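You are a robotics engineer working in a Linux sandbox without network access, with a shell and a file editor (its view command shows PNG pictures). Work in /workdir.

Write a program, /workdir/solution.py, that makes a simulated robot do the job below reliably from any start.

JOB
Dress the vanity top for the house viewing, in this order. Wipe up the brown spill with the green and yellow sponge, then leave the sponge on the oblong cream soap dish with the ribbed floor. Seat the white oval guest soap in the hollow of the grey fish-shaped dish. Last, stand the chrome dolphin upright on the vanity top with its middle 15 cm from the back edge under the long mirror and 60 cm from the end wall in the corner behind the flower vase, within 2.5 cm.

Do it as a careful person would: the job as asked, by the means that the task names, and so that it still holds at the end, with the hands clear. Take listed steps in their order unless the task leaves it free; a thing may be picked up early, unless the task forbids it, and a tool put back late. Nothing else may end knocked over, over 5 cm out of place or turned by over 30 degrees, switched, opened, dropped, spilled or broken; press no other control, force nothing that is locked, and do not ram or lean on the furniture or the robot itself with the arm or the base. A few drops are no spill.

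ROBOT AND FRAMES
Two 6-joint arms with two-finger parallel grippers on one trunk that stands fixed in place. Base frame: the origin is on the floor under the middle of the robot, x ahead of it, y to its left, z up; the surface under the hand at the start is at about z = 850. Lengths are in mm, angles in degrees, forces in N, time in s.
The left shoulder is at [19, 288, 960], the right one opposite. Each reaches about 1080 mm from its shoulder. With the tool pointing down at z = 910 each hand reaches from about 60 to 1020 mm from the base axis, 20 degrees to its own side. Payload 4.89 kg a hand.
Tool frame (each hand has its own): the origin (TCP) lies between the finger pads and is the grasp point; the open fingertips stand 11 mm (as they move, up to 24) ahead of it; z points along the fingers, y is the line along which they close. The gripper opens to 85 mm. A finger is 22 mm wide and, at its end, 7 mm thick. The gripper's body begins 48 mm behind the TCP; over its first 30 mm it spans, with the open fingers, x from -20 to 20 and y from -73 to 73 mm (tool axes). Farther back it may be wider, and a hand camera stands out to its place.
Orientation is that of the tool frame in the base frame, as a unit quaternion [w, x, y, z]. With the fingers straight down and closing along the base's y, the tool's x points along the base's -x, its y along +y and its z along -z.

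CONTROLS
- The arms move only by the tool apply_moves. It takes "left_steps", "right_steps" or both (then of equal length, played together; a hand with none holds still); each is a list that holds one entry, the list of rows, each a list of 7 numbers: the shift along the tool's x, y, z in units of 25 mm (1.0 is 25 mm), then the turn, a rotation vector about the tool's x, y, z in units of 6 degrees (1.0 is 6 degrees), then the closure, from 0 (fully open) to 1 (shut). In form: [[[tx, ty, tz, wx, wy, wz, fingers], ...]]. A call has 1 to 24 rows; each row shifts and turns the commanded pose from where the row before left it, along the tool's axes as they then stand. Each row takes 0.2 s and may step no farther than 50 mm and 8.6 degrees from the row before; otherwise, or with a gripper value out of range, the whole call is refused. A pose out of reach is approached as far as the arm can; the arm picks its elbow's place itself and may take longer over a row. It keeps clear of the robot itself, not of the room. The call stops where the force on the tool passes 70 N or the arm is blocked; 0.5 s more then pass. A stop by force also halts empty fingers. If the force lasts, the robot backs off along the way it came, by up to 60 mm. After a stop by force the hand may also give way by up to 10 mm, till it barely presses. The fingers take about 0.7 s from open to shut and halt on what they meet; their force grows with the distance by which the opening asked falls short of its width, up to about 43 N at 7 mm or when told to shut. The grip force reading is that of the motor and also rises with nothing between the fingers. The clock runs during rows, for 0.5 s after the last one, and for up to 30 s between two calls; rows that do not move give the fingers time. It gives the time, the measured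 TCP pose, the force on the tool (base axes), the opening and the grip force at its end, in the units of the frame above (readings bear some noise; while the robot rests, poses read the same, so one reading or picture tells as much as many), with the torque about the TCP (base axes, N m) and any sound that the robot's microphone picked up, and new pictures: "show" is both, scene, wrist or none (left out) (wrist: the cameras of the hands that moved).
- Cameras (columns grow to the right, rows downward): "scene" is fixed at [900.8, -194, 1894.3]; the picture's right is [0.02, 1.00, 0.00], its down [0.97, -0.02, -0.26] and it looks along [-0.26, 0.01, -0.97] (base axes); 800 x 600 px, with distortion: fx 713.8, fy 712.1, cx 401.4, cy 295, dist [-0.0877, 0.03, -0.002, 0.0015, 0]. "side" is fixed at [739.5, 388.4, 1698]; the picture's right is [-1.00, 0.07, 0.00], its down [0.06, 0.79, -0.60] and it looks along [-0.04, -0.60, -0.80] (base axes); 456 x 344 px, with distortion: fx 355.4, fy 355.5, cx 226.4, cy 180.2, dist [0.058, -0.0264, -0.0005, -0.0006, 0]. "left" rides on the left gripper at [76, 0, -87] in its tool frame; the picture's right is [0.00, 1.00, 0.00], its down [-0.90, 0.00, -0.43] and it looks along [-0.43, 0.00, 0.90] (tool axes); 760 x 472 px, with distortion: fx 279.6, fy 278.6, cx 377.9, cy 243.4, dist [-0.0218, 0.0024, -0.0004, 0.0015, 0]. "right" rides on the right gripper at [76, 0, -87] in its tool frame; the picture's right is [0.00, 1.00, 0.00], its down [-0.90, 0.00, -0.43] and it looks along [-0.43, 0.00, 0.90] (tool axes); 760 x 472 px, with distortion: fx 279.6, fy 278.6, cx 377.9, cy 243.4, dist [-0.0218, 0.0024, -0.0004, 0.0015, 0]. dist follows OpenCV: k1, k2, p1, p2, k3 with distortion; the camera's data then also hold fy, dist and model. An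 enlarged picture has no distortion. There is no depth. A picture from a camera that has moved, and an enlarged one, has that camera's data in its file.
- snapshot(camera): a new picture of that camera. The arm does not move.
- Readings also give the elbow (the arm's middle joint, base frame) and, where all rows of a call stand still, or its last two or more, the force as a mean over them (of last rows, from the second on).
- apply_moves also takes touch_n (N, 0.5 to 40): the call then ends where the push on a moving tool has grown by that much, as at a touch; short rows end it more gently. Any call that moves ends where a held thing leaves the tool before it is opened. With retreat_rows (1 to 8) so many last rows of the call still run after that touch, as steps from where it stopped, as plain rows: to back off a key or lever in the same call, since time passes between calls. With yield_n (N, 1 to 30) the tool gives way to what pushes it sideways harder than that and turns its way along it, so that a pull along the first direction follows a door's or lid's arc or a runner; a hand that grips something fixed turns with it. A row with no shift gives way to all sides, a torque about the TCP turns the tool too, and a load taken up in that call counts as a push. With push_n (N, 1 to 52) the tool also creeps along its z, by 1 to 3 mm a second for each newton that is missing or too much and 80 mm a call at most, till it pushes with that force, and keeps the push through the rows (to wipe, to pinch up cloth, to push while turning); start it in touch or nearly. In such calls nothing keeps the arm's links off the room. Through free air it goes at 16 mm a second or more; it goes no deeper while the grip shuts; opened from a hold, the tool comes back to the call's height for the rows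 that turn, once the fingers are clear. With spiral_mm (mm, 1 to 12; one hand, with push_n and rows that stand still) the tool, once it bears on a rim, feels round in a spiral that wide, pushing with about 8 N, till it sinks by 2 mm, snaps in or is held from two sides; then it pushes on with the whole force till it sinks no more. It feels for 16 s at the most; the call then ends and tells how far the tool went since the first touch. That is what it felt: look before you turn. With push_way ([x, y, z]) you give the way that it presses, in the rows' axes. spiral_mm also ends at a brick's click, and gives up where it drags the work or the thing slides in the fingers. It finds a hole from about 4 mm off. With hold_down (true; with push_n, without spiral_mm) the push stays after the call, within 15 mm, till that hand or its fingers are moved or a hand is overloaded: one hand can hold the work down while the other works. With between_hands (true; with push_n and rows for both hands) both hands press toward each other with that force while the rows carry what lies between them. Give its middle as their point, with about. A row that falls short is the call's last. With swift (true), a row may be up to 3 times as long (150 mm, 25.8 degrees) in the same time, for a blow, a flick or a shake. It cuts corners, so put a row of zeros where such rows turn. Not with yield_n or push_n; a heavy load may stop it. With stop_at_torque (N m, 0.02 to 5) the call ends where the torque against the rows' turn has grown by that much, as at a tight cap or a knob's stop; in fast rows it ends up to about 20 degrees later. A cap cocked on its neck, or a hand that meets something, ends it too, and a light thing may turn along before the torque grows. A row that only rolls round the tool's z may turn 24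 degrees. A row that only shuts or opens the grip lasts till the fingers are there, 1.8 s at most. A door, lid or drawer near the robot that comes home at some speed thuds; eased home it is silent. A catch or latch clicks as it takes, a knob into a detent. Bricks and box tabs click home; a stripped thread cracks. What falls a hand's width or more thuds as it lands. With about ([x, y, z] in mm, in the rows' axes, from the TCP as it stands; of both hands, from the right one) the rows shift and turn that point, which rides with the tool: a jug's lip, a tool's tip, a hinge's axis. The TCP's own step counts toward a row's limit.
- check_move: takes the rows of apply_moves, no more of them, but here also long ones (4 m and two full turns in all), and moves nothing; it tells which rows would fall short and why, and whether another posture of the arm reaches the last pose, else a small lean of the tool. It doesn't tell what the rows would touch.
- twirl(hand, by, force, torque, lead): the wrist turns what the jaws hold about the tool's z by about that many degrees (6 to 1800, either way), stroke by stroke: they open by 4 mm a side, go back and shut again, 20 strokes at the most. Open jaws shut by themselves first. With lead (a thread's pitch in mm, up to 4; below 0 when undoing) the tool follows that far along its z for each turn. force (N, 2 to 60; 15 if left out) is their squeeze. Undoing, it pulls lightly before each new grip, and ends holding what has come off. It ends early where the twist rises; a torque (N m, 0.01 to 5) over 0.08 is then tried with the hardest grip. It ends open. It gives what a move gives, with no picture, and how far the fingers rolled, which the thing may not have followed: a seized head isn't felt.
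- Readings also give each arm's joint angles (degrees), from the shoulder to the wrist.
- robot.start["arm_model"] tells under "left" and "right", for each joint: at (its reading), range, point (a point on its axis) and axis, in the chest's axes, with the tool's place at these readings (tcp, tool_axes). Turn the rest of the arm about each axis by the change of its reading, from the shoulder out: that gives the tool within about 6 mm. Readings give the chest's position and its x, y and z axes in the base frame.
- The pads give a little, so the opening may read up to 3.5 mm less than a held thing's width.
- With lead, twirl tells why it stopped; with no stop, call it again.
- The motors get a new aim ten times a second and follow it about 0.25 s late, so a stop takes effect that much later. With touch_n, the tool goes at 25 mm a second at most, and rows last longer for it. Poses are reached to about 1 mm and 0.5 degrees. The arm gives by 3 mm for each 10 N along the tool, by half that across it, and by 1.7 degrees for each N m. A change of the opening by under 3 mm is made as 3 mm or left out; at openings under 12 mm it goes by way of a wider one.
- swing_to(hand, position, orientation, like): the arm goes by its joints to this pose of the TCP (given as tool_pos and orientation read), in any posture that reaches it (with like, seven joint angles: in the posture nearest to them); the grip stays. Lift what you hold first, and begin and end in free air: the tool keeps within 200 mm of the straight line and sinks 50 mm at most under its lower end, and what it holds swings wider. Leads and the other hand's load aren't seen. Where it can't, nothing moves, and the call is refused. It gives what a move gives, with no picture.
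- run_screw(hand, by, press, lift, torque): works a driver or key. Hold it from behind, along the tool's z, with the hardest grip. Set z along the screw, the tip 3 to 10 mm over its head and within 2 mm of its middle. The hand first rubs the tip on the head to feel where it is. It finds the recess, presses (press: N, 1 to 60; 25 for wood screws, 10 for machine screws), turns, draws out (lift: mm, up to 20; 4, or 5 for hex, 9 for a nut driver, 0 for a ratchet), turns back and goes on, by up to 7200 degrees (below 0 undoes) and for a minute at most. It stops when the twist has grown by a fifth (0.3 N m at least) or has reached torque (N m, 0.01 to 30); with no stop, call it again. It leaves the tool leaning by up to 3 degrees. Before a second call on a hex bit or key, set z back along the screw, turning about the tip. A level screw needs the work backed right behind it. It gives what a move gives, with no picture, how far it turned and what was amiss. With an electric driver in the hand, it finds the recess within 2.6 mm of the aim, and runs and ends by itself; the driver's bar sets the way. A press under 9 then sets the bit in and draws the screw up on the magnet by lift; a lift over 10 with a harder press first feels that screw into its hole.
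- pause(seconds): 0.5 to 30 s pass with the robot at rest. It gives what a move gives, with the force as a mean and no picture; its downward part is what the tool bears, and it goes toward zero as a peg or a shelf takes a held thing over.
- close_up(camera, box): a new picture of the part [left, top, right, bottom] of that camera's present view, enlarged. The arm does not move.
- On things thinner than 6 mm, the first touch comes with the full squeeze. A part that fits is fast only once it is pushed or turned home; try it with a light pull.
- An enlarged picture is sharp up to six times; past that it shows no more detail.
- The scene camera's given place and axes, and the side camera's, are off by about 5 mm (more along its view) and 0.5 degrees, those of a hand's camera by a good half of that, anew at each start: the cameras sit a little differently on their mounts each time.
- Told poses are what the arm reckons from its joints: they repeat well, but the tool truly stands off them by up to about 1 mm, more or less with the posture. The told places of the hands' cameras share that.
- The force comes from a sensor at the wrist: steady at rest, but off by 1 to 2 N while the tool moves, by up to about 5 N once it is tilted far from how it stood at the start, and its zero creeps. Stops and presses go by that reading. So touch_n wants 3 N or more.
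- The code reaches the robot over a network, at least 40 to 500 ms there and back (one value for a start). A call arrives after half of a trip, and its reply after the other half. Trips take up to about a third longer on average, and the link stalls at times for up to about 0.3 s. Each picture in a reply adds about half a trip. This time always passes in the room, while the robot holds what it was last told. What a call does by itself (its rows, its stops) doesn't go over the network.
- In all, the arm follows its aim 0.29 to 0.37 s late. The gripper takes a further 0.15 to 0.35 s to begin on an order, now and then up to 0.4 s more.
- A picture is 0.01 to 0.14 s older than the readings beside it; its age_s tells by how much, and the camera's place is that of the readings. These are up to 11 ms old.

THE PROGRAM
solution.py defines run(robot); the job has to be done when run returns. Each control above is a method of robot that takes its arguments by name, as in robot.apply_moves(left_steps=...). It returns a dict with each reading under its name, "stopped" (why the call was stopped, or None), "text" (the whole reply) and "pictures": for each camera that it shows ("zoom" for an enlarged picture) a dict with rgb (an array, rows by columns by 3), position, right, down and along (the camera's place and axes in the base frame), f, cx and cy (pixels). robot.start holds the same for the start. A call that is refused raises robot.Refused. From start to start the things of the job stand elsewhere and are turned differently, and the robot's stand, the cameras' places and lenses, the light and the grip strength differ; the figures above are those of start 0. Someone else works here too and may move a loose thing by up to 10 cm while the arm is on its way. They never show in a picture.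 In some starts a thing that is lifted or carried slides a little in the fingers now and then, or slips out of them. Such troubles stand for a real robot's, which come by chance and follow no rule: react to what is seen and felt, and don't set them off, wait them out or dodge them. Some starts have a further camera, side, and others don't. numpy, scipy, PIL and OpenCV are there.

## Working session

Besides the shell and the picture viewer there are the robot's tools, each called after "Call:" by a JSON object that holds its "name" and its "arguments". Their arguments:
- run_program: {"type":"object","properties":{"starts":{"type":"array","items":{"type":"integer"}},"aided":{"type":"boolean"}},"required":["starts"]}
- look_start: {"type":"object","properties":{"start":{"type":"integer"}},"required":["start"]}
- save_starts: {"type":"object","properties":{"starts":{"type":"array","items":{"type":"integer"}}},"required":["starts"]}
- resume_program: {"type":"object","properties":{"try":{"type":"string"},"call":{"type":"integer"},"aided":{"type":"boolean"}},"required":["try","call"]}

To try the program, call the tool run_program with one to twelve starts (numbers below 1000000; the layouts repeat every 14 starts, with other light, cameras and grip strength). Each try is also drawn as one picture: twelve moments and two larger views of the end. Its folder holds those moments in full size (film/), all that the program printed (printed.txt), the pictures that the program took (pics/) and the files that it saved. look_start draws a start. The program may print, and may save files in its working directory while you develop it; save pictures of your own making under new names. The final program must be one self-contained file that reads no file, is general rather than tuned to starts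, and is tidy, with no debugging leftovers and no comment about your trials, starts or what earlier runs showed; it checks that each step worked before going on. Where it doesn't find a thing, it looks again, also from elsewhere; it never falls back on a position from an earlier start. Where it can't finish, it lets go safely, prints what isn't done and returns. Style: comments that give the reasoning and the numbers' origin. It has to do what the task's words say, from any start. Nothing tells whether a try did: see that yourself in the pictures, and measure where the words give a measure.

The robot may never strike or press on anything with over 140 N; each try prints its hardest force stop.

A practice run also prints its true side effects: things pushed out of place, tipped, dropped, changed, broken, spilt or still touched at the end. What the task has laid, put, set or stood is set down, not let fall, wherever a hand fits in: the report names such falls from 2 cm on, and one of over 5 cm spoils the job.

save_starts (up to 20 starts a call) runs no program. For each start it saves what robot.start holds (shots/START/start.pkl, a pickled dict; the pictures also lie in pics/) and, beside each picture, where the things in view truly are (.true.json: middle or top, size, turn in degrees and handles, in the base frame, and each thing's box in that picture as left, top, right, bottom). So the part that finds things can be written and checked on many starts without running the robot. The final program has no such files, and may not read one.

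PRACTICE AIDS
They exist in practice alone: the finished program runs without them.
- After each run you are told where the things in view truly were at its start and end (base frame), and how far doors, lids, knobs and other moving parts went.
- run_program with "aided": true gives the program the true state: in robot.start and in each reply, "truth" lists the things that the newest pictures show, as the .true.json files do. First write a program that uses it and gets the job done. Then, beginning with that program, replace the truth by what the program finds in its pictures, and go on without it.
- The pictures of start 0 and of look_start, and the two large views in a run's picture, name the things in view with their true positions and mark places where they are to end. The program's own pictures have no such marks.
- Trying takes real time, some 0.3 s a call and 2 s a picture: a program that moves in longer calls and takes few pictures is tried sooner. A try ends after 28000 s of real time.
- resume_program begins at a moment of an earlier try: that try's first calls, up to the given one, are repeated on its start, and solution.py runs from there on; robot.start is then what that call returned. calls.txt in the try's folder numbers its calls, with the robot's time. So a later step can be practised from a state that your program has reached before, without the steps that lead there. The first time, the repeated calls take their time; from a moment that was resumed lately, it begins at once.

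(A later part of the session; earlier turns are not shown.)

```bash
cd /workdir && ls -la . src dev && cat src/a_head.py src/b_see.py
```

```text
.:
total 68
drwxr-xr-x  8 agent agent  4096 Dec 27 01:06 .
drwxr-xr-x 22 root  root   4096 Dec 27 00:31 ..
drwxr-xr-x  2 agent agent  4096 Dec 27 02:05 dev
drwxr-xr-x  2 agent agent  4096 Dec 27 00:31 pics
drwxr-xr-x 19 agent agent  4096 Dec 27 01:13 runs
drwxr-xr-x 22 agent agent  4096 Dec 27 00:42 shots
-rw-r--r--  1 agent agent 34968 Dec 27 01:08 solution.py
drwxr-xr-x  2 agent agent  4096 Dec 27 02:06 src
drwxr-xr-x  3 agent agent  4096 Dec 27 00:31 start0

dev:
total 323240
drwxr-xr-x 2 agent agent      4096 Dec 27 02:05 .
drwxr-xr-x 8 agent agent      4096 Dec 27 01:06 ..
-rw-r--r-- 1 agent agent   1935386 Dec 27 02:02 a.png
-rw-r--r-- 1 agent agent      2467 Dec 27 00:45 base.py
-rw-r--r-- 1 agent agent      3414 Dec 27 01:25 calib.pkl
-rw-r--r-- 1 agent agent      1723 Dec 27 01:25 calib.py
-rw-r--r-- 1 agent agent     50746 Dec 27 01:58 cand.pkl
-rw-r--r-- 1 agent agent       544 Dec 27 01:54 cand.py
-rw-r--r-- 1 agent agent       457 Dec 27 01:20 data.py
-rw-r--r-- 1 agent agent      3863 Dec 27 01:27 ev.py
-rw-r--r-- 1 agent agent      1165 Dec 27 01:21 events.py
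-rw-r--r-- 1 agent agent      1743 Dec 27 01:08 fake.py
-rw-r--r-- 1 agent agent      1251 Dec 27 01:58 feat.py
-rw-r--r-- 1 agent agent      1108 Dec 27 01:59 feat2.py
-rw-r--r-- 1 agent agent      1357 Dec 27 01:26 fing.py
-rw-r--r-- 1 agent agent      1360 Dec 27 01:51 glob_.py
-rw-r--r-- 1 agent agent       689 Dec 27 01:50 inner.py
-rw-r--r-- 1 agent agent 311655533 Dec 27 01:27 items.pkl
-rw-r--r-- 1 agent agent      2534 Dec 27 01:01 kin.py
-rw-r--r-- 1 agent agent      1196 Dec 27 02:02 look.py
-rw-r--r-- 1 agent agent   2660197 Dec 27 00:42 m0.png
-rw-r--r-- 1 agent agent   2759576 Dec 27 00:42 m12.png
-rw-r--r-- 1 agent agent    937056 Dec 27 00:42 m18.png
-rw-r--r-- 1 agent agent       464 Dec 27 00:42 m2.py
-rw-r--r-- 1 agent agent   2768803 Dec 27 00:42 m6.png
-rw-r--r-- 1 agent agent   3034554 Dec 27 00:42 m_left.png
-rw-r--r-- 1 agent agent   2877122 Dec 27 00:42 m_right.png
-rw-r--r-- 1 agent agent   2203159 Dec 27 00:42 m_side.png
-rw-r--r-- 1 agent agent       854 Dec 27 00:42 montage.py
-rw-r--r-- 1 agent agent      1745 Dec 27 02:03 prof.py
-rw-r--r-- 1 agent agent      1198 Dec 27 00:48 rect.py
-rw-r--r-- 1 agent agent       828 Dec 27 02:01 soap.py
-rw-r--r-- 1 agent agent      1297 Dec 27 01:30 tune.py
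-rw-r--r-- 1 agent agent      1336 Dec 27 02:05 walls.py

src:
total 60
drwxr-xr-x 2 agent agent  4096 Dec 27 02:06 .
drwxr-xr-x 8 agent agent  4096 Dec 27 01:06 ..
-rw-r--r-- 1 agent agent  3201 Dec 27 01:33 a_head.py
-rw-r--r-- 1 agent agent  9538 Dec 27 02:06 b_see.py
-rw-r--r-- 1 agent agent 10248 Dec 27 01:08 c_room.py
-rw-r--r-- 1 agent agent 10590 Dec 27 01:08 d_plan.py
-rw-r--r-- 1 agent agent  6356 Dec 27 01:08 e_job.py
-rw-r--r-- 1 agent agent  3350 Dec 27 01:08 z_aided.py
"""Dress the vanity top: wipe the spill, put sponge and soap on their dishes, stand the dolphin.

Lengths are in mm and angles in degrees, in the robot's base frame.
A *spot* is [x, y, z, yaw] of a thing: the middle of its underside and the way of its long axis.
A *pose* is [x, y, z, yaw, roll, pitch] of a tool: 0, 0, 0 points straight down with the camera
toward the robot, and pitch turns about the line along which the fingers close.
"""
import itertools
from dataclasses import dataclass

import cv2
import numpy as np
from scipy.spatial.transform import Rotation

TOP = 850.0                                    # height of the vanity top
DEPTH = 450.0                                  # of the top, from back edge to front edge
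FROM_BACK, FROM_END = 150.0, 600.0             # where the dolphin's middle is to stand
SPONGE, SOAP, DOLPHIN = "sponge", "guest soap", "dolphin"
RIBBED, FISH = "ribbed dish", "fish dish"
DISH_OF = {SPONGE: RIBBED, SOAP: FISH}

# The things' sizes, measured in rectified close-ups: length, width, height, corner radius.
SIZE = {SPONGE: (92, 62, 32, 8), SOAP: (63, 45, 33, 22), DOLPHIN: (139, 64, 136, 30),
        RIBBED: (123.5, 88.5, 23, 25), FISH: (134, 92, 28, 45)}
# How far above the top a thing rests in its dish. The sponge is wider than the ribbed floor and
# lies on the sloping walls.
SEAT = {SPONGE: 12.0, SOAP: 4.0}


class Mishap(Exception):
    """A step did not go as planned; the step is begun again from a fresh look."""


# ------------------------------------------------------------------------------------ geometry

def wrap(angle, period=360.0):
    return (angle + period / 2) % period - period / 2


def heading(yaw):
    yaw = np.radians(yaw)
    return np.stack([np.cos(yaw), np.sin(yaw)], -1)


def length(vectors):
    return np.linalg.norm(vectors, axis=-1)


def unit(vectors):
    return vectors / np.maximum(length(vectors), 1e-9)[..., None]


def combinations(*choices):
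    return np.array(list(itertools.product(*choices)), float)


def turned(points, yaw):
    """Points (2D or 3D) turned about the vertical."""
    cos, sin = np.cos(np.radians(yaw)), np.sin(np.radians(yaw))
    out = np.array(points, float)
    out[..., 0], out[..., 1] = (cos * out[..., 0] - sin * out[..., 1],
                                sin * out[..., 0] + cos * out[..., 1])
    return out


def placed(points, spot):
    """Points given in a thing's own axes, for the thing standing at this spot."""
    return turned(points, spot[3]) + spot[:3]


DOWN = np.diag([-1.0, 1.0, -1.0])


def tool_axes(poses):
    return Rotation.from_euler("ZXY", poses[..., 3:] * [1, 1, -1], degrees=True).as_matrix() @ DOWN


def raised(poses, by):
    return poses + [0, 0, by, 0, 0, 0]


def effort(a, b):
    """How long the move between two poses is; a degree takes as long as 4 mm."""
    return np.maximum(length((b - a)[..., :3]), 4 * length((b - a)[..., 3:]))


def sampled(corners, step):
    """The poses along a path, at most `step` apart by effort, without the first one."""
    legs = [np.linspace(a, b, int(effort(a, b) / step) + 2)[1:]
            for a, b in zip(corners, corners[1:]) if effort(a, b) > 0.1]
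    return np.vstack(legs or [corners[-1]])


# -------------------------------------------------------------------------------------- seeing

def behind_balls(eye, points, centres, radii):
    """Whether the sight line from the eye to each point passes through one of the balls."""
    to_ball = centres - eye
    far = length(to_ball) > radii + 15                     # leaves out the camera's own housing
    edge = np.sqrt(1 - (radii[far] / length(to_ball[far])) ** 2)
    return (unit(points - eye) @ unit(to_ball[far]).T > edge).any(-1)


class Picture:
    """A picture freed of distortion, as the cues that tell the things from the beige top.

    The cues are logarithms, so their differences do not depend on brightness or colour cast.
    They are NaN outside the picture and behind the given balls (the hand and its load).
    """

    def __init__(self, data, balls=None):
        self.eye, self.focal = np.array(data["position"]), data["f"]
        lens = np.array([[data["f"], 0, data["cx"]], [0, data["fy"], data["cy"]], [0, 0, 1]])
        self.matrix = lens @ [data["right"], data["down"], data["along"]]
        size = data["rgb"].shape[1::-1]
        maps = cv2.initUndistortRectifyMap(lens, np.array(data["dist"]), None, lens, size, cv2.CV_32F)
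        logs = np.log(cv2.GaussianBlur(np.float32(data["rgb"]), (0, 0), 0.6) + 8)
        logs = cv2.remap(logs, *maps, cv2.INTER_LINEAR, borderValue=(np.nan,) * 3)
        if balls is not None:
            column, row = np.meshgrid(*(np.arange(1.5, side, 4) for side in size))
            rays = np.dstack([column, row, np.ones_like(row)]) @ np.linalg.inv(self.matrix).T
            hidden = np.uint8(behind_balls(self.eye, self.eye + rays, *balls))
            logs[cv2.resize(hidden, size, interpolation=cv2.INTER_NEAREST) > 0] = np.nan
        red, green, blue = cv2.split(logs)
        self.cues = {"light": (green + blue) / 2, "green": green - red, "brown": red - blue}
        # The sponge's pad is 0.3 to 0.5 greener than all else; its edges would pass for rims.
        pad = np.uint8(self.cues["green"] > np.nanmedian(self.cues["green"]) + 0.2)
        self.cues["light"][cv2.dilate(pad, np.ones((5, 5))) > 0] = np.nan

    def sample(self, cue, points, shifts=np.zeros((1, 3))):
        """The cue at each of the points (columns), moved by each of the shifts (rows)."""
        across, down, depth = (np.float32(self.matrix @ shifts.T)[:, :, None]
                               + np.float32(self.matrix @ (points - self.eye).T)[:, None])
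        depth = np.maximum(depth, 1e-3)
        return cv2.remap(self.cues[cue], across / depth, down / depth, cv2.INTER_LINEAR,
                         borderValue=np.nan)


def rounded(long, wide, corner, count):
    """Evenly spaced points round an oblong with rounded corners."""
    angle = np.arange(0.5, 361)
    ring = heading(angle) * corner + np.sign(heading(angle)) * (long / 2 - corner, wide / 2 - corner)
    run = np.r_[0, np.cumsum(length(np.diff(ring, axis=0)))]
    at = np.linspace(0, run[-1], count, endpoint=False)
    return np.c_[np.interp(at, run, ring[:, 0]), np.interp(at, run, ring[:, 1])]


def marks(name, spot):
    """Points round a thing that must be in view for it to be found."""
    long, wide, high, corner = SIZE[name]
    ring = rounded(long + 12, wide + 12, corner, 16)
    return placed(np.r_[np.c_[ring, np.full(16, high)], np.c_[ring, np.zeros(16)]], spot)


# The dolphin's body from tail to nose (along, height, radius), from a rectified side view.
SPINE = np.array([(-53, 24, 5), (-52, 42, 6.5), (-46, 62, 9.5), (-35, 80, 13.5), (-19, 96, 16.5),
                  (0, 107, 18.5), (18, 113, 17), (35, 116, 12), (47, 117, 5.5), (68, 117, 2)])
EYES = np.array([(38, 14, 117), (38, -14, 117)])


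def outline(name, eye, count):
    """A thing's outline as seen from the eye, in its own axes: points and the way out from each."""
    long, wide, high, corner = SIZE[name]
    circle = heading(np.linspace(0, 360, count, endpoint=False))
    if name == SOAP:                          # an ellipsoid: a sphere's horizon, stretched
        half = np.array([long, wide, high]) / 2
        eye = eye / half - (0, 0, 1)
        across = np.linalg.svd(eye[None])[2][1:]
        horizon = eye / (eye @ eye) + np.sqrt(1 - 1 / (eye @ eye)) * circle @ across
        return (horizon + (0, 0, 1)) * half, unit(horizon / half)
    ring = {FISH: circle * (long / 2, wide / 2), DOLPHIN: circle * (56.5, 32) - (12.5, 0)}.get(name)
    if ring is None:
        ring = rounded(long, wide, corner, count)
    points = np.c_[ring, np.full(count, 6 if name == DOLPHIN else high)]
    along = np.roll(points, -1, 0) - np.roll(points, 1, 0)
    if name == SPONGE:                        # on the near side the 6 mm green pad shows its edge
        points[np.cross(along, eye - points)[:, 2] < 0, 2] -= 6
    out = unit(np.cross(along, eye - points))
    if name == DOLPHIN:                       # its oval foot, and both flanks of its body
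        at = np.linspace(0, len(SPINE) - 1, count // 2)
        x, z, radius = (np.interp(at, range(len(SPINE)), column) for column in SPINE.T)
        spine = np.c_[x, 0 * x, z]
        flank = unit(np.cross(np.gradient(spine, axis=0), eye - spine))
        points = np.r_[points, spine + radius[:, None] * flank, spine - radius[:, None] * flank]
        out = np.r_[out, flank, -flank]
        free = ~behind_balls(eye, points + 2 * out, spine, radius)
        inward = circle[::count // 8] @ np.linalg.svd(eye[None] - EYES[0])[2][1:]
        points = np.vstack([points[free], *(EYES[:, None] - 2.3 * inward)])
        out = np.r_[out[free], inward, inward]
    return points, out


def mean_seen(values, share):
    """The mean of each row's known values; a row with less than this share known counts for less."""
    seen = np.isfinite(values)
    return np.where(seen, values, 0).sum(1) / np.maximum(seen.sum(1), share * values.shape[1])


def match(picture, name, spot, shifts, rough):
    """How well the thing shows (0 to 1) at the spot moved by each shift, roughly or exactly."""
    points, out = outline(name, turned(picture.eye - spot[:3], -spot[3]), 24 if rough else 48)
    step = max(2.2 if rough else 1.5, 1.2 * length(picture.eye - spot[:3]) / picture.focal)
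    probes = points + np.multiply.outer([-9, *step * np.arange(-1.5, 2)], out)
    values = picture.sample("green" if name == SPONGE else "light",
                            placed(probes.reshape(-1, 3), spot), shifts)
    core, inner, edge, outer, beyond = np.split(values, 5, axis=1)
    if name in (RIBBED, FISH):                # a thin bright rim between shaded walls
        rim = 2 * np.maximum(edge, outer) - beyond if rough else 2 * edge - outer
        return mean_seen(np.tanh((rim - inner) / 0.1), 0.75)
    # Greener or brighter than what lies around it, by about half of this.
    contrast = {SPONGE: 0.5, SOAP: 0.2, DOLPHIN: 0.12}[name]
    shows = np.tanh((inner + edge - outer - beyond) / contrast)
    score = mean_seen(np.maximum(shows, -REV * shows), 0.75)
    if name == SPONGE:
        return score
    # Inside its outline the soap is smooth (under 0.04); the chrome is full of reflections (0.1).
    busy = mean_seen(np.minimum(abs(np.diff(core[:, ::1 if rough else 2], 2)), 0.2), 0.1)
    return score * np.interp(busy, (0.05, 0.09), (1, 0) if name == SOAP else (0, 1))


def best_match(picture, name, spot, turns, shifts, rough=False):
    scores = np.array([match(picture, name, spot + [0, 0, 0, turn], shifts, rough) for turn in turns])
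    turn, shift = np.unravel_index(scores.argmax(), scores.shape)
    return scores.max(), spot + np.r_[shifts[shift], turns[turn]]


def square(reach, step):
    return combinations(*[np.arange(-reach, reach + 0.01, step)] * 2, [0])


def track(picture, name, spot, reach=9):
    """The score and spot of a thing that is known to within `reach` and about 20 degrees."""
    _, spot = best_match(picture, name, spot, range(-20, 21, 4), square(reach, 1.5))
    return best_match(picture, name, spot, range(-4, 5), square(2, 0.5))


def search(picture, name, places):
    """The score and spot of a thing that is at one of these places, turned any way."""
    # The outline depends on the line of sight, so it is worked out anew for each 100 mm tile.
    _, tile = np.unique(places // 100, axis=0, return_inverse=True)
    found = []
    for group in (places[tile == index] for index in range(tile.max() + 1)):
        middle = group.mean(0)
        found += [best_match(picture, name, np.r_[middle, yaw], (-10, 0, 10), group - middle, True)
                  for yaw in range(0, 360 if name == DOLPHIN else 180, 30)]
    found.sort(key=lambda pair: -pair[0])
    return max((track(picture, name, spot) for _, spot in found[:10]), key=lambda pair: pair[0])


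def dark_line(pictures, yaws, distances, span):
    """The score, direction and distance of the shaded crease where a wall stands on the top.

    The crease is sought `distances` away from the robot toward each yaw, over `span` to the left.
    """
    best = -1, None, None
    for yaw in yaws:
        line = turned(combinations([0], span, [TOP]), yaw)
        score = 0
        for picture in pictures:
            near, crease, far = (picture.sample("light", line, turned(combinations(distances + aside, [0], [0]), yaw))
                                 for aside in (-12, 0, 12))
            score += mean_seen(np.tanh((np.minimum(near, far) - crease) / 0.15), 0.4) / len(pictures)
        if score.max() > best[0]:
            best = score.max(), yaw, distances[score.argmax()]
    return best
REV = 0.5
```

```bash
cd /workdir && cat src/c_room.py src/d_plan.py
```

```text
# ------------------------------------------------------------------------ what must not be hit

# Each thing as upright blocks in its own axes: middle along it, half length, half width, foot,
# top and corner radius. The dolphin (nose toward +x) is its foot, its tail and its body. The
# fish's tail is given at both ends, so that it need not be told from the head.
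BLOCKS = {name: [(0, long / 2, wide / 2, 0, high, corner)]
          for name, (long, wide, high, corner) in SIZE.items()}
BLOCKS[DOLPHIN] = [(-12, 58, 32, 0, 20, 28), (-52, 18, 30, 0, 90, 10), (10, 60, 22, 62, 136, 18)]
BLOCKS[FISH].append((0, 91, 20, 0, 29, 4))


class Room:
    """What is known of the vanity: its walls, the things on it and the spill."""

    def __init__(self):
        self.spots = {}
        self.spill = np.zeros((0, 2))
        self.yaw = 0.0                 # the way from the robot squarely to the mirror
        self.back = self.end = None    # how far the back edge lies that way, the end wall to its right

    def from_walls(self, points):
        """Distances of points from the back edge and from the end wall."""
        ahead, left = np.moveaxis(turned(points[..., :2], -self.yaw), -1, 0)
        return self.back - ahead, self.end + left

    def at(self, from_back, from_end):
        return turned([self.back - from_back, from_end - self.end], self.yaw)

    def on_top(self, points, margin):
        """Whether points lie this far inside the vanity top."""
        from_back = self.from_walls(points)[0]
        return (from_back > margin) & (from_back < DEPTH - margin)

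    def distance(self, points, names):
        """Distance of points from the nearest of these things (below 0 inside)."""
        nearest = np.full(points.shape[:-1], np.inf)
        for name in names:
            spot = self.spots[name]
            x, y, z = np.moveaxis(turned(points - spot[:3], -spot[3]), -1, 0)
            for middle, long, wide, foot, top, corner in BLOCKS[name]:
                flat = np.hypot(np.maximum(abs(x - middle) - long + corner, 0),
                                np.maximum(abs(y) - wide + corner, 0)) - corner
                over = np.maximum(foot - z, z - top)
                outside = np.hypot(np.maximum(flat, 0), np.maximum(over, 0))
                nearest = np.minimum(nearest, outside + np.minimum(np.maximum(flat, over), 0))
        return nearest

    def clearance(self, centres, radii, spare=()):
        """The least gap between each set of balls and the walls, the vase and the things."""
        gap = self.distance(centres, [name for name in self.spots if name not in spare])
        if self.back is not None:
            from_back, from_end = self.from_walls(centres)
            height = centres[..., 2] - TOP
            # Above the 170 mm splashback the mirror's frame and a power point stand out.
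            wall = np.minimum(from_back, from_end) - np.where(height > 140, 25, 5)
            # The corner belongs to the vase, and from 400 mm up to its flowers as well.
            corner = np.hypot(np.maximum(from_back - 170, 0), np.maximum(from_end - 190, 0))
            gap = np.minimum(gap, np.minimum(wall, corner - np.where(height > 400, 170, 90)))
        return (gap - radii).min(-1)


def hand_balls(gap):
    """The hand as balls (x, y, z, radius in tool axes), from pictures of it at three openings."""
    tip = np.interp(gap, [38, 59, 85], [24, 20, 12])
    finger = [(x, gap / 2 + 6, tip - back, 8) for x in (-4, 4) for back in (7, 20, 32)]
    finger += [(0, gap / 2 + 17, tip - 48, 16), (0, gap / 4 + 38, -62, 16), (0, 54, -82, 17),
               (0, 16, -70, 25)]
    column = [(0, 0, z, 41) for z in range(-115, -276, -40)]
    fittings = [(81, 0, -99, 21), (52, 0, -115, 10), (-42, 0, -101, 22)]    # camera, stalk, box
    return np.array(finger + [(x, -y, z, r) for x, y, z, r in finger] + column + fittings)


# The things that are carried, as balls in their own axes.
BALLS = {SPONGE: [(x, y, 16, 17) for x in (-34, -11, 11, 34) for y in (-19, 0, 19)],
         SOAP: [(x, y, 17, 17) for x, y in ((-16, 0), (16, 0), (0, -8), (0, 8))],
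         DOLPHIN: [(x, y, 12, 12) for x in (-60, -40, -12, 16, 34) for y in (-21, 21)]
         + [(-50, 0, 55, 20), (-25, 0, 105, 30), (15, 0, 105, 28), (52, 0, 116, 18)]}


@dataclass
class Grasp:
    """How a thing sits in the hand."""
    name: str
    yaw: float            # the tool's yaw less the thing's
    pitch: float          # the tool's pitch while the thing is level
    point: np.ndarray     # the TCP in the thing's axes
    width: float          # of the thing between the fingers, unsqueezed

    def in_tool(self, points):
        return (points - self.point) @ tool_axes(np.array([0, 0, 0, self.yaw, 0, self.pitch]))

    def balls(self):
        balls = np.array(BALLS[self.name], float)
        return np.c_[self.in_tool(balls[:, :3]), balls[:, 3]]

    def poses(self, spots, roll=0.0, pitch=0.0):
        """Tool poses that put the thing at these spots, tipped by roll and pitch."""
        spots = np.atleast_2d(spots)
        poses = np.zeros((len(spots), 6))
        poses[:, 3], poses[:, 4], poses[:, 5] = spots[:, 3] + self.yaw, roll, self.pitch + pitch
        poses[:, :3] = spots[:, :3] - tool_axes(poses) @ self.in_tool(np.zeros(3))
        return poses

    def spot(self, pose):
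        """Where the thing is with the tool at this pose."""
        return np.r_[pose[:3] + tool_axes(pose) @ self.in_tool(np.zeros(3)), pose[3] - self.yaw]


# ------------------------------------------------------------------------------------- the arm

class Arm:
    """One arm: its geometry, its latest readings and its plain moves."""

    def __init__(self, robot, side):
        self.robot, self.side, self.reply = robot, side, robot.start
        self.closure, self.grasp, self.held_gap = 0.0, None, None
        # Joints 2, 3 and 4 turn in one upright plane; the wrist stands off to its side.
        model = robot.start["arm_model"][side]
        point, across = np.array(model["point"]), np.array(model["axis"][1])
        roll_axis = np.array(model["axis"][6])
        self.base = point[0] + robot.start["chest position"]
        self.upper, self.fore = length(np.cross([point[3] - point[1], point[4] - point[3]], across))
        self.offset = (point[5] - point[0]) @ across
        self.link = length(np.cross(point[6] - point[5], roll_axis))
        self.tool = abs((model["tcp"] - point[5]) @ roll_axis)
        self.roll_limit = model["range"][6][1] - 8

    def reading(self, name):
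        return self.reply[f"{self.side}_{name}"]

    @property
    def gap(self):
        return self.reading("finger_gap")

    @property
    def axes(self):
        return Rotation.from_quat(np.roll(self.reading("orientation"), -1)).as_matrix()

    @property
    def pose(self):
        angles = Rotation.from_matrix(self.axes @ DOWN).as_euler("ZXY", degrees=True) * [1, 1, -1]
        return self.unwound(np.r_[self.reading("tool_pos"), angles][None])[0]

    def wrist(self, poses):
        """The wrist's middle, the forearm's end, the way the arm points and the last joint."""
        axes = tool_axes(poses)
        wrist = poses[:, :3] - self.tool * axes[:, :, 2]
        x, y, _ = (wrist - self.base).T
        way = np.degrees(np.arctan2(y, x) - np.arcsin(np.clip(self.offset / np.hypot(x, y), -1, 1)))
        across = np.c_[heading(way + 90), 0 * way]
        link = unit(np.cross(axes[:, :, 2], across))
        roll = np.degrees(np.arctan2((axes[:, :, 1] * link).sum(1), -(axes[:, :, 0] * link).sum(1)))
        roll = way - poses[:, 3] + wrap(roll - way + poses[:, 3])
        bend = wrist - self.link * link
        return wrist, bend, bend - self.offset * across, roll

    def unwound(self, poses):
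        """The same poses, with whole turns of yaw taken out so that the last joint is in range."""
        poses = poses.copy()
        poses[:, 3] += 360 * np.round(self.wrist(poses)[3] / 360)
        return poses

    def slack(self, poses):
        """By how much the arm could stretch farther at these poses (below 0: out of reach)."""
        _, _, forearm, roll = self.wrist(poses)
        slack = self.upper + self.fore - length(forearm - self.base)
        return np.where(abs(roll) > self.roll_limit, -99.0, slack)

    def balls(self, poses, gap, grasp):
        """Hand, wrist and load as balls: centres for each pose, and radii."""
        local = np.vstack([hand_balls(gap)] + ([grasp.balls()] if grasp else []))
        centres = poses[:, None, :3] + local[:, :3] @ tool_axes(poses).transpose(0, 2, 1)
        wrist, bend, forearm, _ = self.wrist(poses)
        links = [wrist + share * (bend - wrist) for share in (0.6, 1.2)]
        links += [bend + share * (forearm - bend) for share in (0.4, 0.8, 1.2)]
        links += [forearm + back * unit(self.base - forearm) for back in (70, 140)]
        return (np.concatenate([np.stack(links, 1), centres], 1),
                np.r_[[48.0] * len(links), local[:, 3]])

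    def send(self, rows, **options):
        self.reply = self.robot.apply_moves(**{f"{self.side}_steps": [rows]}, **options)
        return self.reply["stopped"]

    def follow(self, corners, step=32.0, **options):
        """Goes through these poses by `step` mm a row. Returns why it was stopped, or None."""
        poses = sampled([self.pose, *corners], step)
        for first in range(0, len(poses), 24):
            here, axes, rows = self.pose[:3], self.axes, []
            for pose in poses[first:first + 24]:
                new_axes = tool_axes(pose)
                turn = Rotation.from_matrix(axes.T @ new_axes).as_rotvec(degrees=True)
                shift = axes.T @ (pose[:3] - here)
                if length(shift) > 50 or length(turn) > 8.6:
                    return "the arm fell behind its path"
                rows.append([*map(float, shift / 25), *map(float, turn / 6), self.closure])
                here, axes = pose[:3], new_axes
            if self.send(rows, **options):
                return self.reply["stopped"]
        return None

    def set_gap(self, gap):
        """Drives the fingers toward this opening and waits for them."""
        self.closure = float(np.clip(1 - gap / 85, 0, 1))
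        self.send([[0.0] * 6 + [self.closure]])


# ------------------------------------------------------------------------------------ planning

@dataclass(frozen=True)
class Handling:
    """How one kind of thing is gripped, carried and set down."""
    height: float       # of the TCP over the thing's underside
    squeeze: float      # the opening asked for while it is held
    hover: float        # how high it is lifted; low, so that it comes to no harm if it slips
    sides: tuple        # ways to grip it: tool yaw less the thing's, width there, cost
    shifts: tuple       # of the grip along the thing
    tip: float          # how far it may be tipped when it is let go


HANDLING = {
    # By the upper two thirds, so that the fingertips stay off the top while it wipes and above
    # the rim when it lies in the dish. 42 mm squeeze it with about 6 N.
    SPONGE: Handling(35, 42, 38, ((0, 65, 0), (180, 65, 0)), (0, -12, 12), 20),
    # The fingertips end 9 mm under its widest girth. End to end it is held less surely.
    SOAP: Handling(29, 0, 42, ((0, 46, 0), (180, 46, 0), (90, 64, 60), (270, 64, 60)), (0,), 12),
    # By the thickest part of the body, which is above the foot's middle, so that it hangs upright.
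    DOLPHIN: Handling(112, 0, 20, ((0, 37, 0), (180, 37, 0)), (0,), 0),
}
NO_WAY = 1e4            # the cost of a pose that is out of reach or would hit something


def opening(grasp):
    """The opening with which the fingers come down round a thing."""
    return min(85.0, grasp.width + (40 if grasp.name == DOLPHIN else 24))


def clearance(room, arm, poses, gap, grasp=None, spare=()):
    """The least gap that hand, wrist and load leave at each pose."""
    centres, radii = arm.balls(poses, gap, grasp)
    own = len(radii) - (len(BALLS[grasp.name]) if grasp else 0)
    # The top's height is known exactly, so a gap there counts thrice. The load may touch it.
    over_top = 3 * (centres[:, :own, 2] - radii[:own] - TOP).min(1)
    return np.minimum(room.clearance(centres, radii, spare), over_top)


def strain(room, arm, poses, rise, gap, grasp=None, spare=()):
    """The cost of coming straight down to each pose from `rise` above it."""
    slack = np.minimum(arm.slack(poses), arm.slack(raised(poses, rise)))
    cost = np.where(slack < 4, NO_WAY, np.maximum(15 - slack, 0))
    within = cost < NO_WAY
    if within.any():
        least = np.min([clearance(room, arm, raised(poses[within], up), gap, grasp, spare)
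                        for up in (0, rise / 2, rise)], 0)
        cost[within] += np.where(least < -3, NO_WAY, 0.5 * np.maximum(14 - least, 0) ** 2)
    return cost


def rise_for(grasp):
    """How far above the grip the open fingertips pass 12 mm over the thing."""
    return SIZE[grasp.name][2] - grasp.point[2] + 32


def plan_release(room, arm, grasp, target):
    """The best pose for setting the held thing down at the target spot, and its cost."""
    name, tip = grasp.name, HANDLING[grasp.name].tip
    if name == DOLPHIN:                       # may face any way, but best as it stood
        turns, costs = np.arange(-180, 180, 15), 0.3 * abs(np.arange(-180, 180, 15))
    else:                                     # lies along its dish, either way round
        turns = np.add.outer([0, 180], [0, -6, 6]).ravel()
        costs = 3 * abs(wrap(turns, 180))
    tips = np.arange(-tip, tip + 1, 4)
    index, roll, pitch = combinations(range(len(turns)), tips, tips[abs(tips) <= 8]).T
    index = index.astype(int)
    poses = arm.unwound(grasp.poses(target + np.outer(turns[index], [0, 0, 0, 1]), roll, pitch))
    cost = costs[index] + 4 * abs(roll) + 5 * abs(pitch)
    cost += strain(room, arm, poses, HANDLING[name].hover, grasp.width + 8, grasp,
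                   (name, DISH_OF.get(name)))
    return poses[cost.argmin()], cost.min()


def plan_wipe(room, arm, grasp, spill):
    """The ends of the stroke that rubs most of the spill and touches nothing, and its cost."""
    middle = (spill.min(0) + spill.max(0)) / 2
    spill = spill[::len(spill) // 80 + 1]
    along = np.arange(-60, 61, 10)
    best = None, NO_WAY
    for yaw, way in itertools.product(range(0, 360, 20), (90, 0)):
        for aside in (0, -10, 10, -20, 20):
            places = middle + aside * heading(yaw + way + 90) + np.outer(along, heading(yaw + way))
            spots = np.c_[places, np.full((len(along), 2), (TOP, yaw))]
            poses = grasp.poses(spots)
            poses[:, 3] = arm.unwound(poses)[len(along) // 2, 3]
            if arm.slack(raised(poses, 20)).max() < 8:
                break
            free = ((arm.slack(raised(poses, 20)) > 8) & room.on_top(places, 35)
                    & (clearance(room, arm, poses, 46, grasp, (SPONGE,)) > 9))
            runs = np.split(np.arange(len(along)), np.flatnonzero(~free))
            run = max((run[free[run]] for run in runs), key=len)
            if len(run) < 4:
                continue
            # A bit of the spill is done once 40 mm of the sponge's inner part have passed over it.
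            under = abs(turned(spill[:, None] - places[run], -yaw)) < (42, 24)
            rubbed = np.minimum(under.all(2).sum(1) / 4, 1)
            cost = (300 * (1 - rubbed.mean()) + 3 * (len(along) - len(run)) + 0.3 * abs(aside)
                    + 0.05 * abs(poses[0, 3] - arm.pose[3]))
            if cost < best[1]:
                best = poses[run[[0, -1]]], cost
    return best


def plan_grasp(room, arms, name, target, spill=()):
    """The arm and grasp that serve best for picking the thing up and for all that follows."""
    how, spot = HANDLING[name], room.spots[name]
    spare = (name, DISH_OF[name]) if spot[2] > TOP + 1 else (name,)
    options = []
    for arm, (yaw, width, cost), shift in itertools.product(arms, how.sides, how.shifts):
        for pitch in range(-40, 41, 10):
            # Leaning fingers reach less deep, so the TCP goes lower and their tips stay central.
            lean = np.radians(pitch)
            point = np.r_[shift, 0, how.height] - np.r_[14 * np.sin(lean) * heading(yaw),
                                                        14 * (1 - np.cos(lean))]
            grasp = Grasp(name, yaw, pitch, point, width)
            pose = arm.unwound(grasp.poses(spot))
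            total = (cost + 1.5 * abs(shift) + 0.03 * pitch ** 2
                     + 0.03 * effort(arm.pose, pose[0])
                     + strain(room, arm, pose, rise_for(grasp), opening(grasp), spare=spare)[0])
            options.append((total, arm, grasp))
    best, least = None, NO_WAY
    for cost, arm, grasp in sorted(options, key=lambda option: option[0]):
        if cost < least:
            cost += plan_release(room, arm, grasp, target)[1]
        if cost < least and len(spill):
            # A first stroke that is fair will do; what it leaves gets a stroke of its own.
            cost += max(plan_wipe(room, arm, grasp, spill)[1] - 60, 0)
        if cost < least:
            best, least = (arm, grasp), cost
    if best is None:
        raise Mishap(f"no grip on the {name} is clear and in reach")
    return best


def plan_route(room, arm, goal, spare=()):
    """The corners of a short clear path to the goal, or None. A load is kept low."""
    start = arm.pose
    spare = (*spare, arm.grasp.name) if arm.grasp else spare

    def lifted(pose, level):                  # up and a little back, which keeps it in reach
        up = max(level - pose[2], 0)
        return pose + np.r_[0.4 * up * unit(arm.base[:2] - pose[:2]), up, 0, 0, 0]

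    options = []
    for up in (0, 25, 60, 110, 170):
        level = min(start[2], goal[2]) + up
        first, last = lifted(start, level), lifted(goal, level)
        paths = [[start, first, last, goal]]
        for x, y, share in combinations(range(-180, 181, 60), range(-180, 181, 90), (0, 0.5, 1)):
            via = (first + last) / 2 + [x, y, 0, 0, 0, 0]
            via[2:] = np.r_[max(first[2], last[2]), (first + share * (last - first))[3:]]
            paths.append([start, first, via, last, goal])
        for path in paths:
            cost = effort(np.array(path[:-1]), np.array(path[1:])).sum() + 20 * len(path)
            options.append((cost + (10 * up if arm.grasp else 0), path))
    ends = np.array([start, goal])
    at_ends = clearance(room, arm, ends, arm.gap, arm.grasp, spare)
    least_slack = min(3, arm.slack(ends).min() - 1)
    for _, path in sorted(options, key=lambda option: option[0]):
        poses = sampled(path, 12)
        if arm.slack(poses).min() < least_slack:
            continue
        # 10 mm all the way, save close to an end that has less itself.
        wanted = np.minimum(10, (at_ends - 1 + 0.1 * effort(poses[:, None], ends)).min(1))
        if (clearance(room, arm, poses, arm.gap, arm.grasp, spare) >= wanted).all():
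            return path[1:]
    return None


CAMERA = np.array([76.0, 0.0, -87.0])                            # on the hand, in tool axes
CAMERA_AXES = np.array([[0, 1, 0], [-0.9, 0, -0.43], [-0.43, 0, 0.9]])    # right, down, along


def plan_view(room, arm, points, near, subject=None):
    """Poses close to `near` from which the hand's camera looks down on the points, best first."""
    if arm.grasp:                             # a load stays low and level
        rises, pitches = (0, 20), (arm.grasp.pitch,)
    else:
        rises, pitches = (50, 90, 140), (near[5], near[5] / 2, 0, -15, 15)
    steps = range(-160, 161, 40)
    x, y, up, turn, pitch = combinations(steps, steps, rises, (0, -45, 45, -90, 90), pitches).T
    poses = np.c_[near[:3] + np.c_[x, y, up], near[3] + turn, 0 * x, pitch]
    poses = poses[arm.slack(poses) > 6]
    axes = tool_axes(poses)
    local = (points - poses[:, None, :3]) @ axes
    right, down, along = np.moveaxis((local - CAMERA) @ CAMERA_AXES.T, -1, 0)
    balls = np.vstack([hand_balls(arm.gap)] + ([arm.grasp.balls()] if arm.grasp else []))
    seen = ((abs(right) < 1.2 * along) & (abs(down) < 0.8 * along)
            & ~behind_balls(CAMERA, local, balls[:, :3], balls[:, 3] + 2))
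    eyes = poses[:, :3] + axes @ CAMERA
    if DOLPHIN in room.spots and subject != DOLPHIN:         # the only thing tall enough to hide one
        for share in (0.15, 0.3, 0.45):
            seen &= room.distance(points + share * (eyes[:, None] - points), [DOLPHIN]) > 4
    sight = unit(eyes - points.mean(0))
    cost = (400 * (1 - seen.mean(1)) + 250 * (1 - sight[:, 2]) + 0.15 * effort(poses, near)
            + 0.05 * effort(poses, arm.pose))
    poses = poses[cost.argsort()[:300]]
    spare = (arm.grasp.name,) if arm.grasp else ()
    return poses[clearance(room, arm, poses, arm.gap, arm.grasp, spare) > 12]
```

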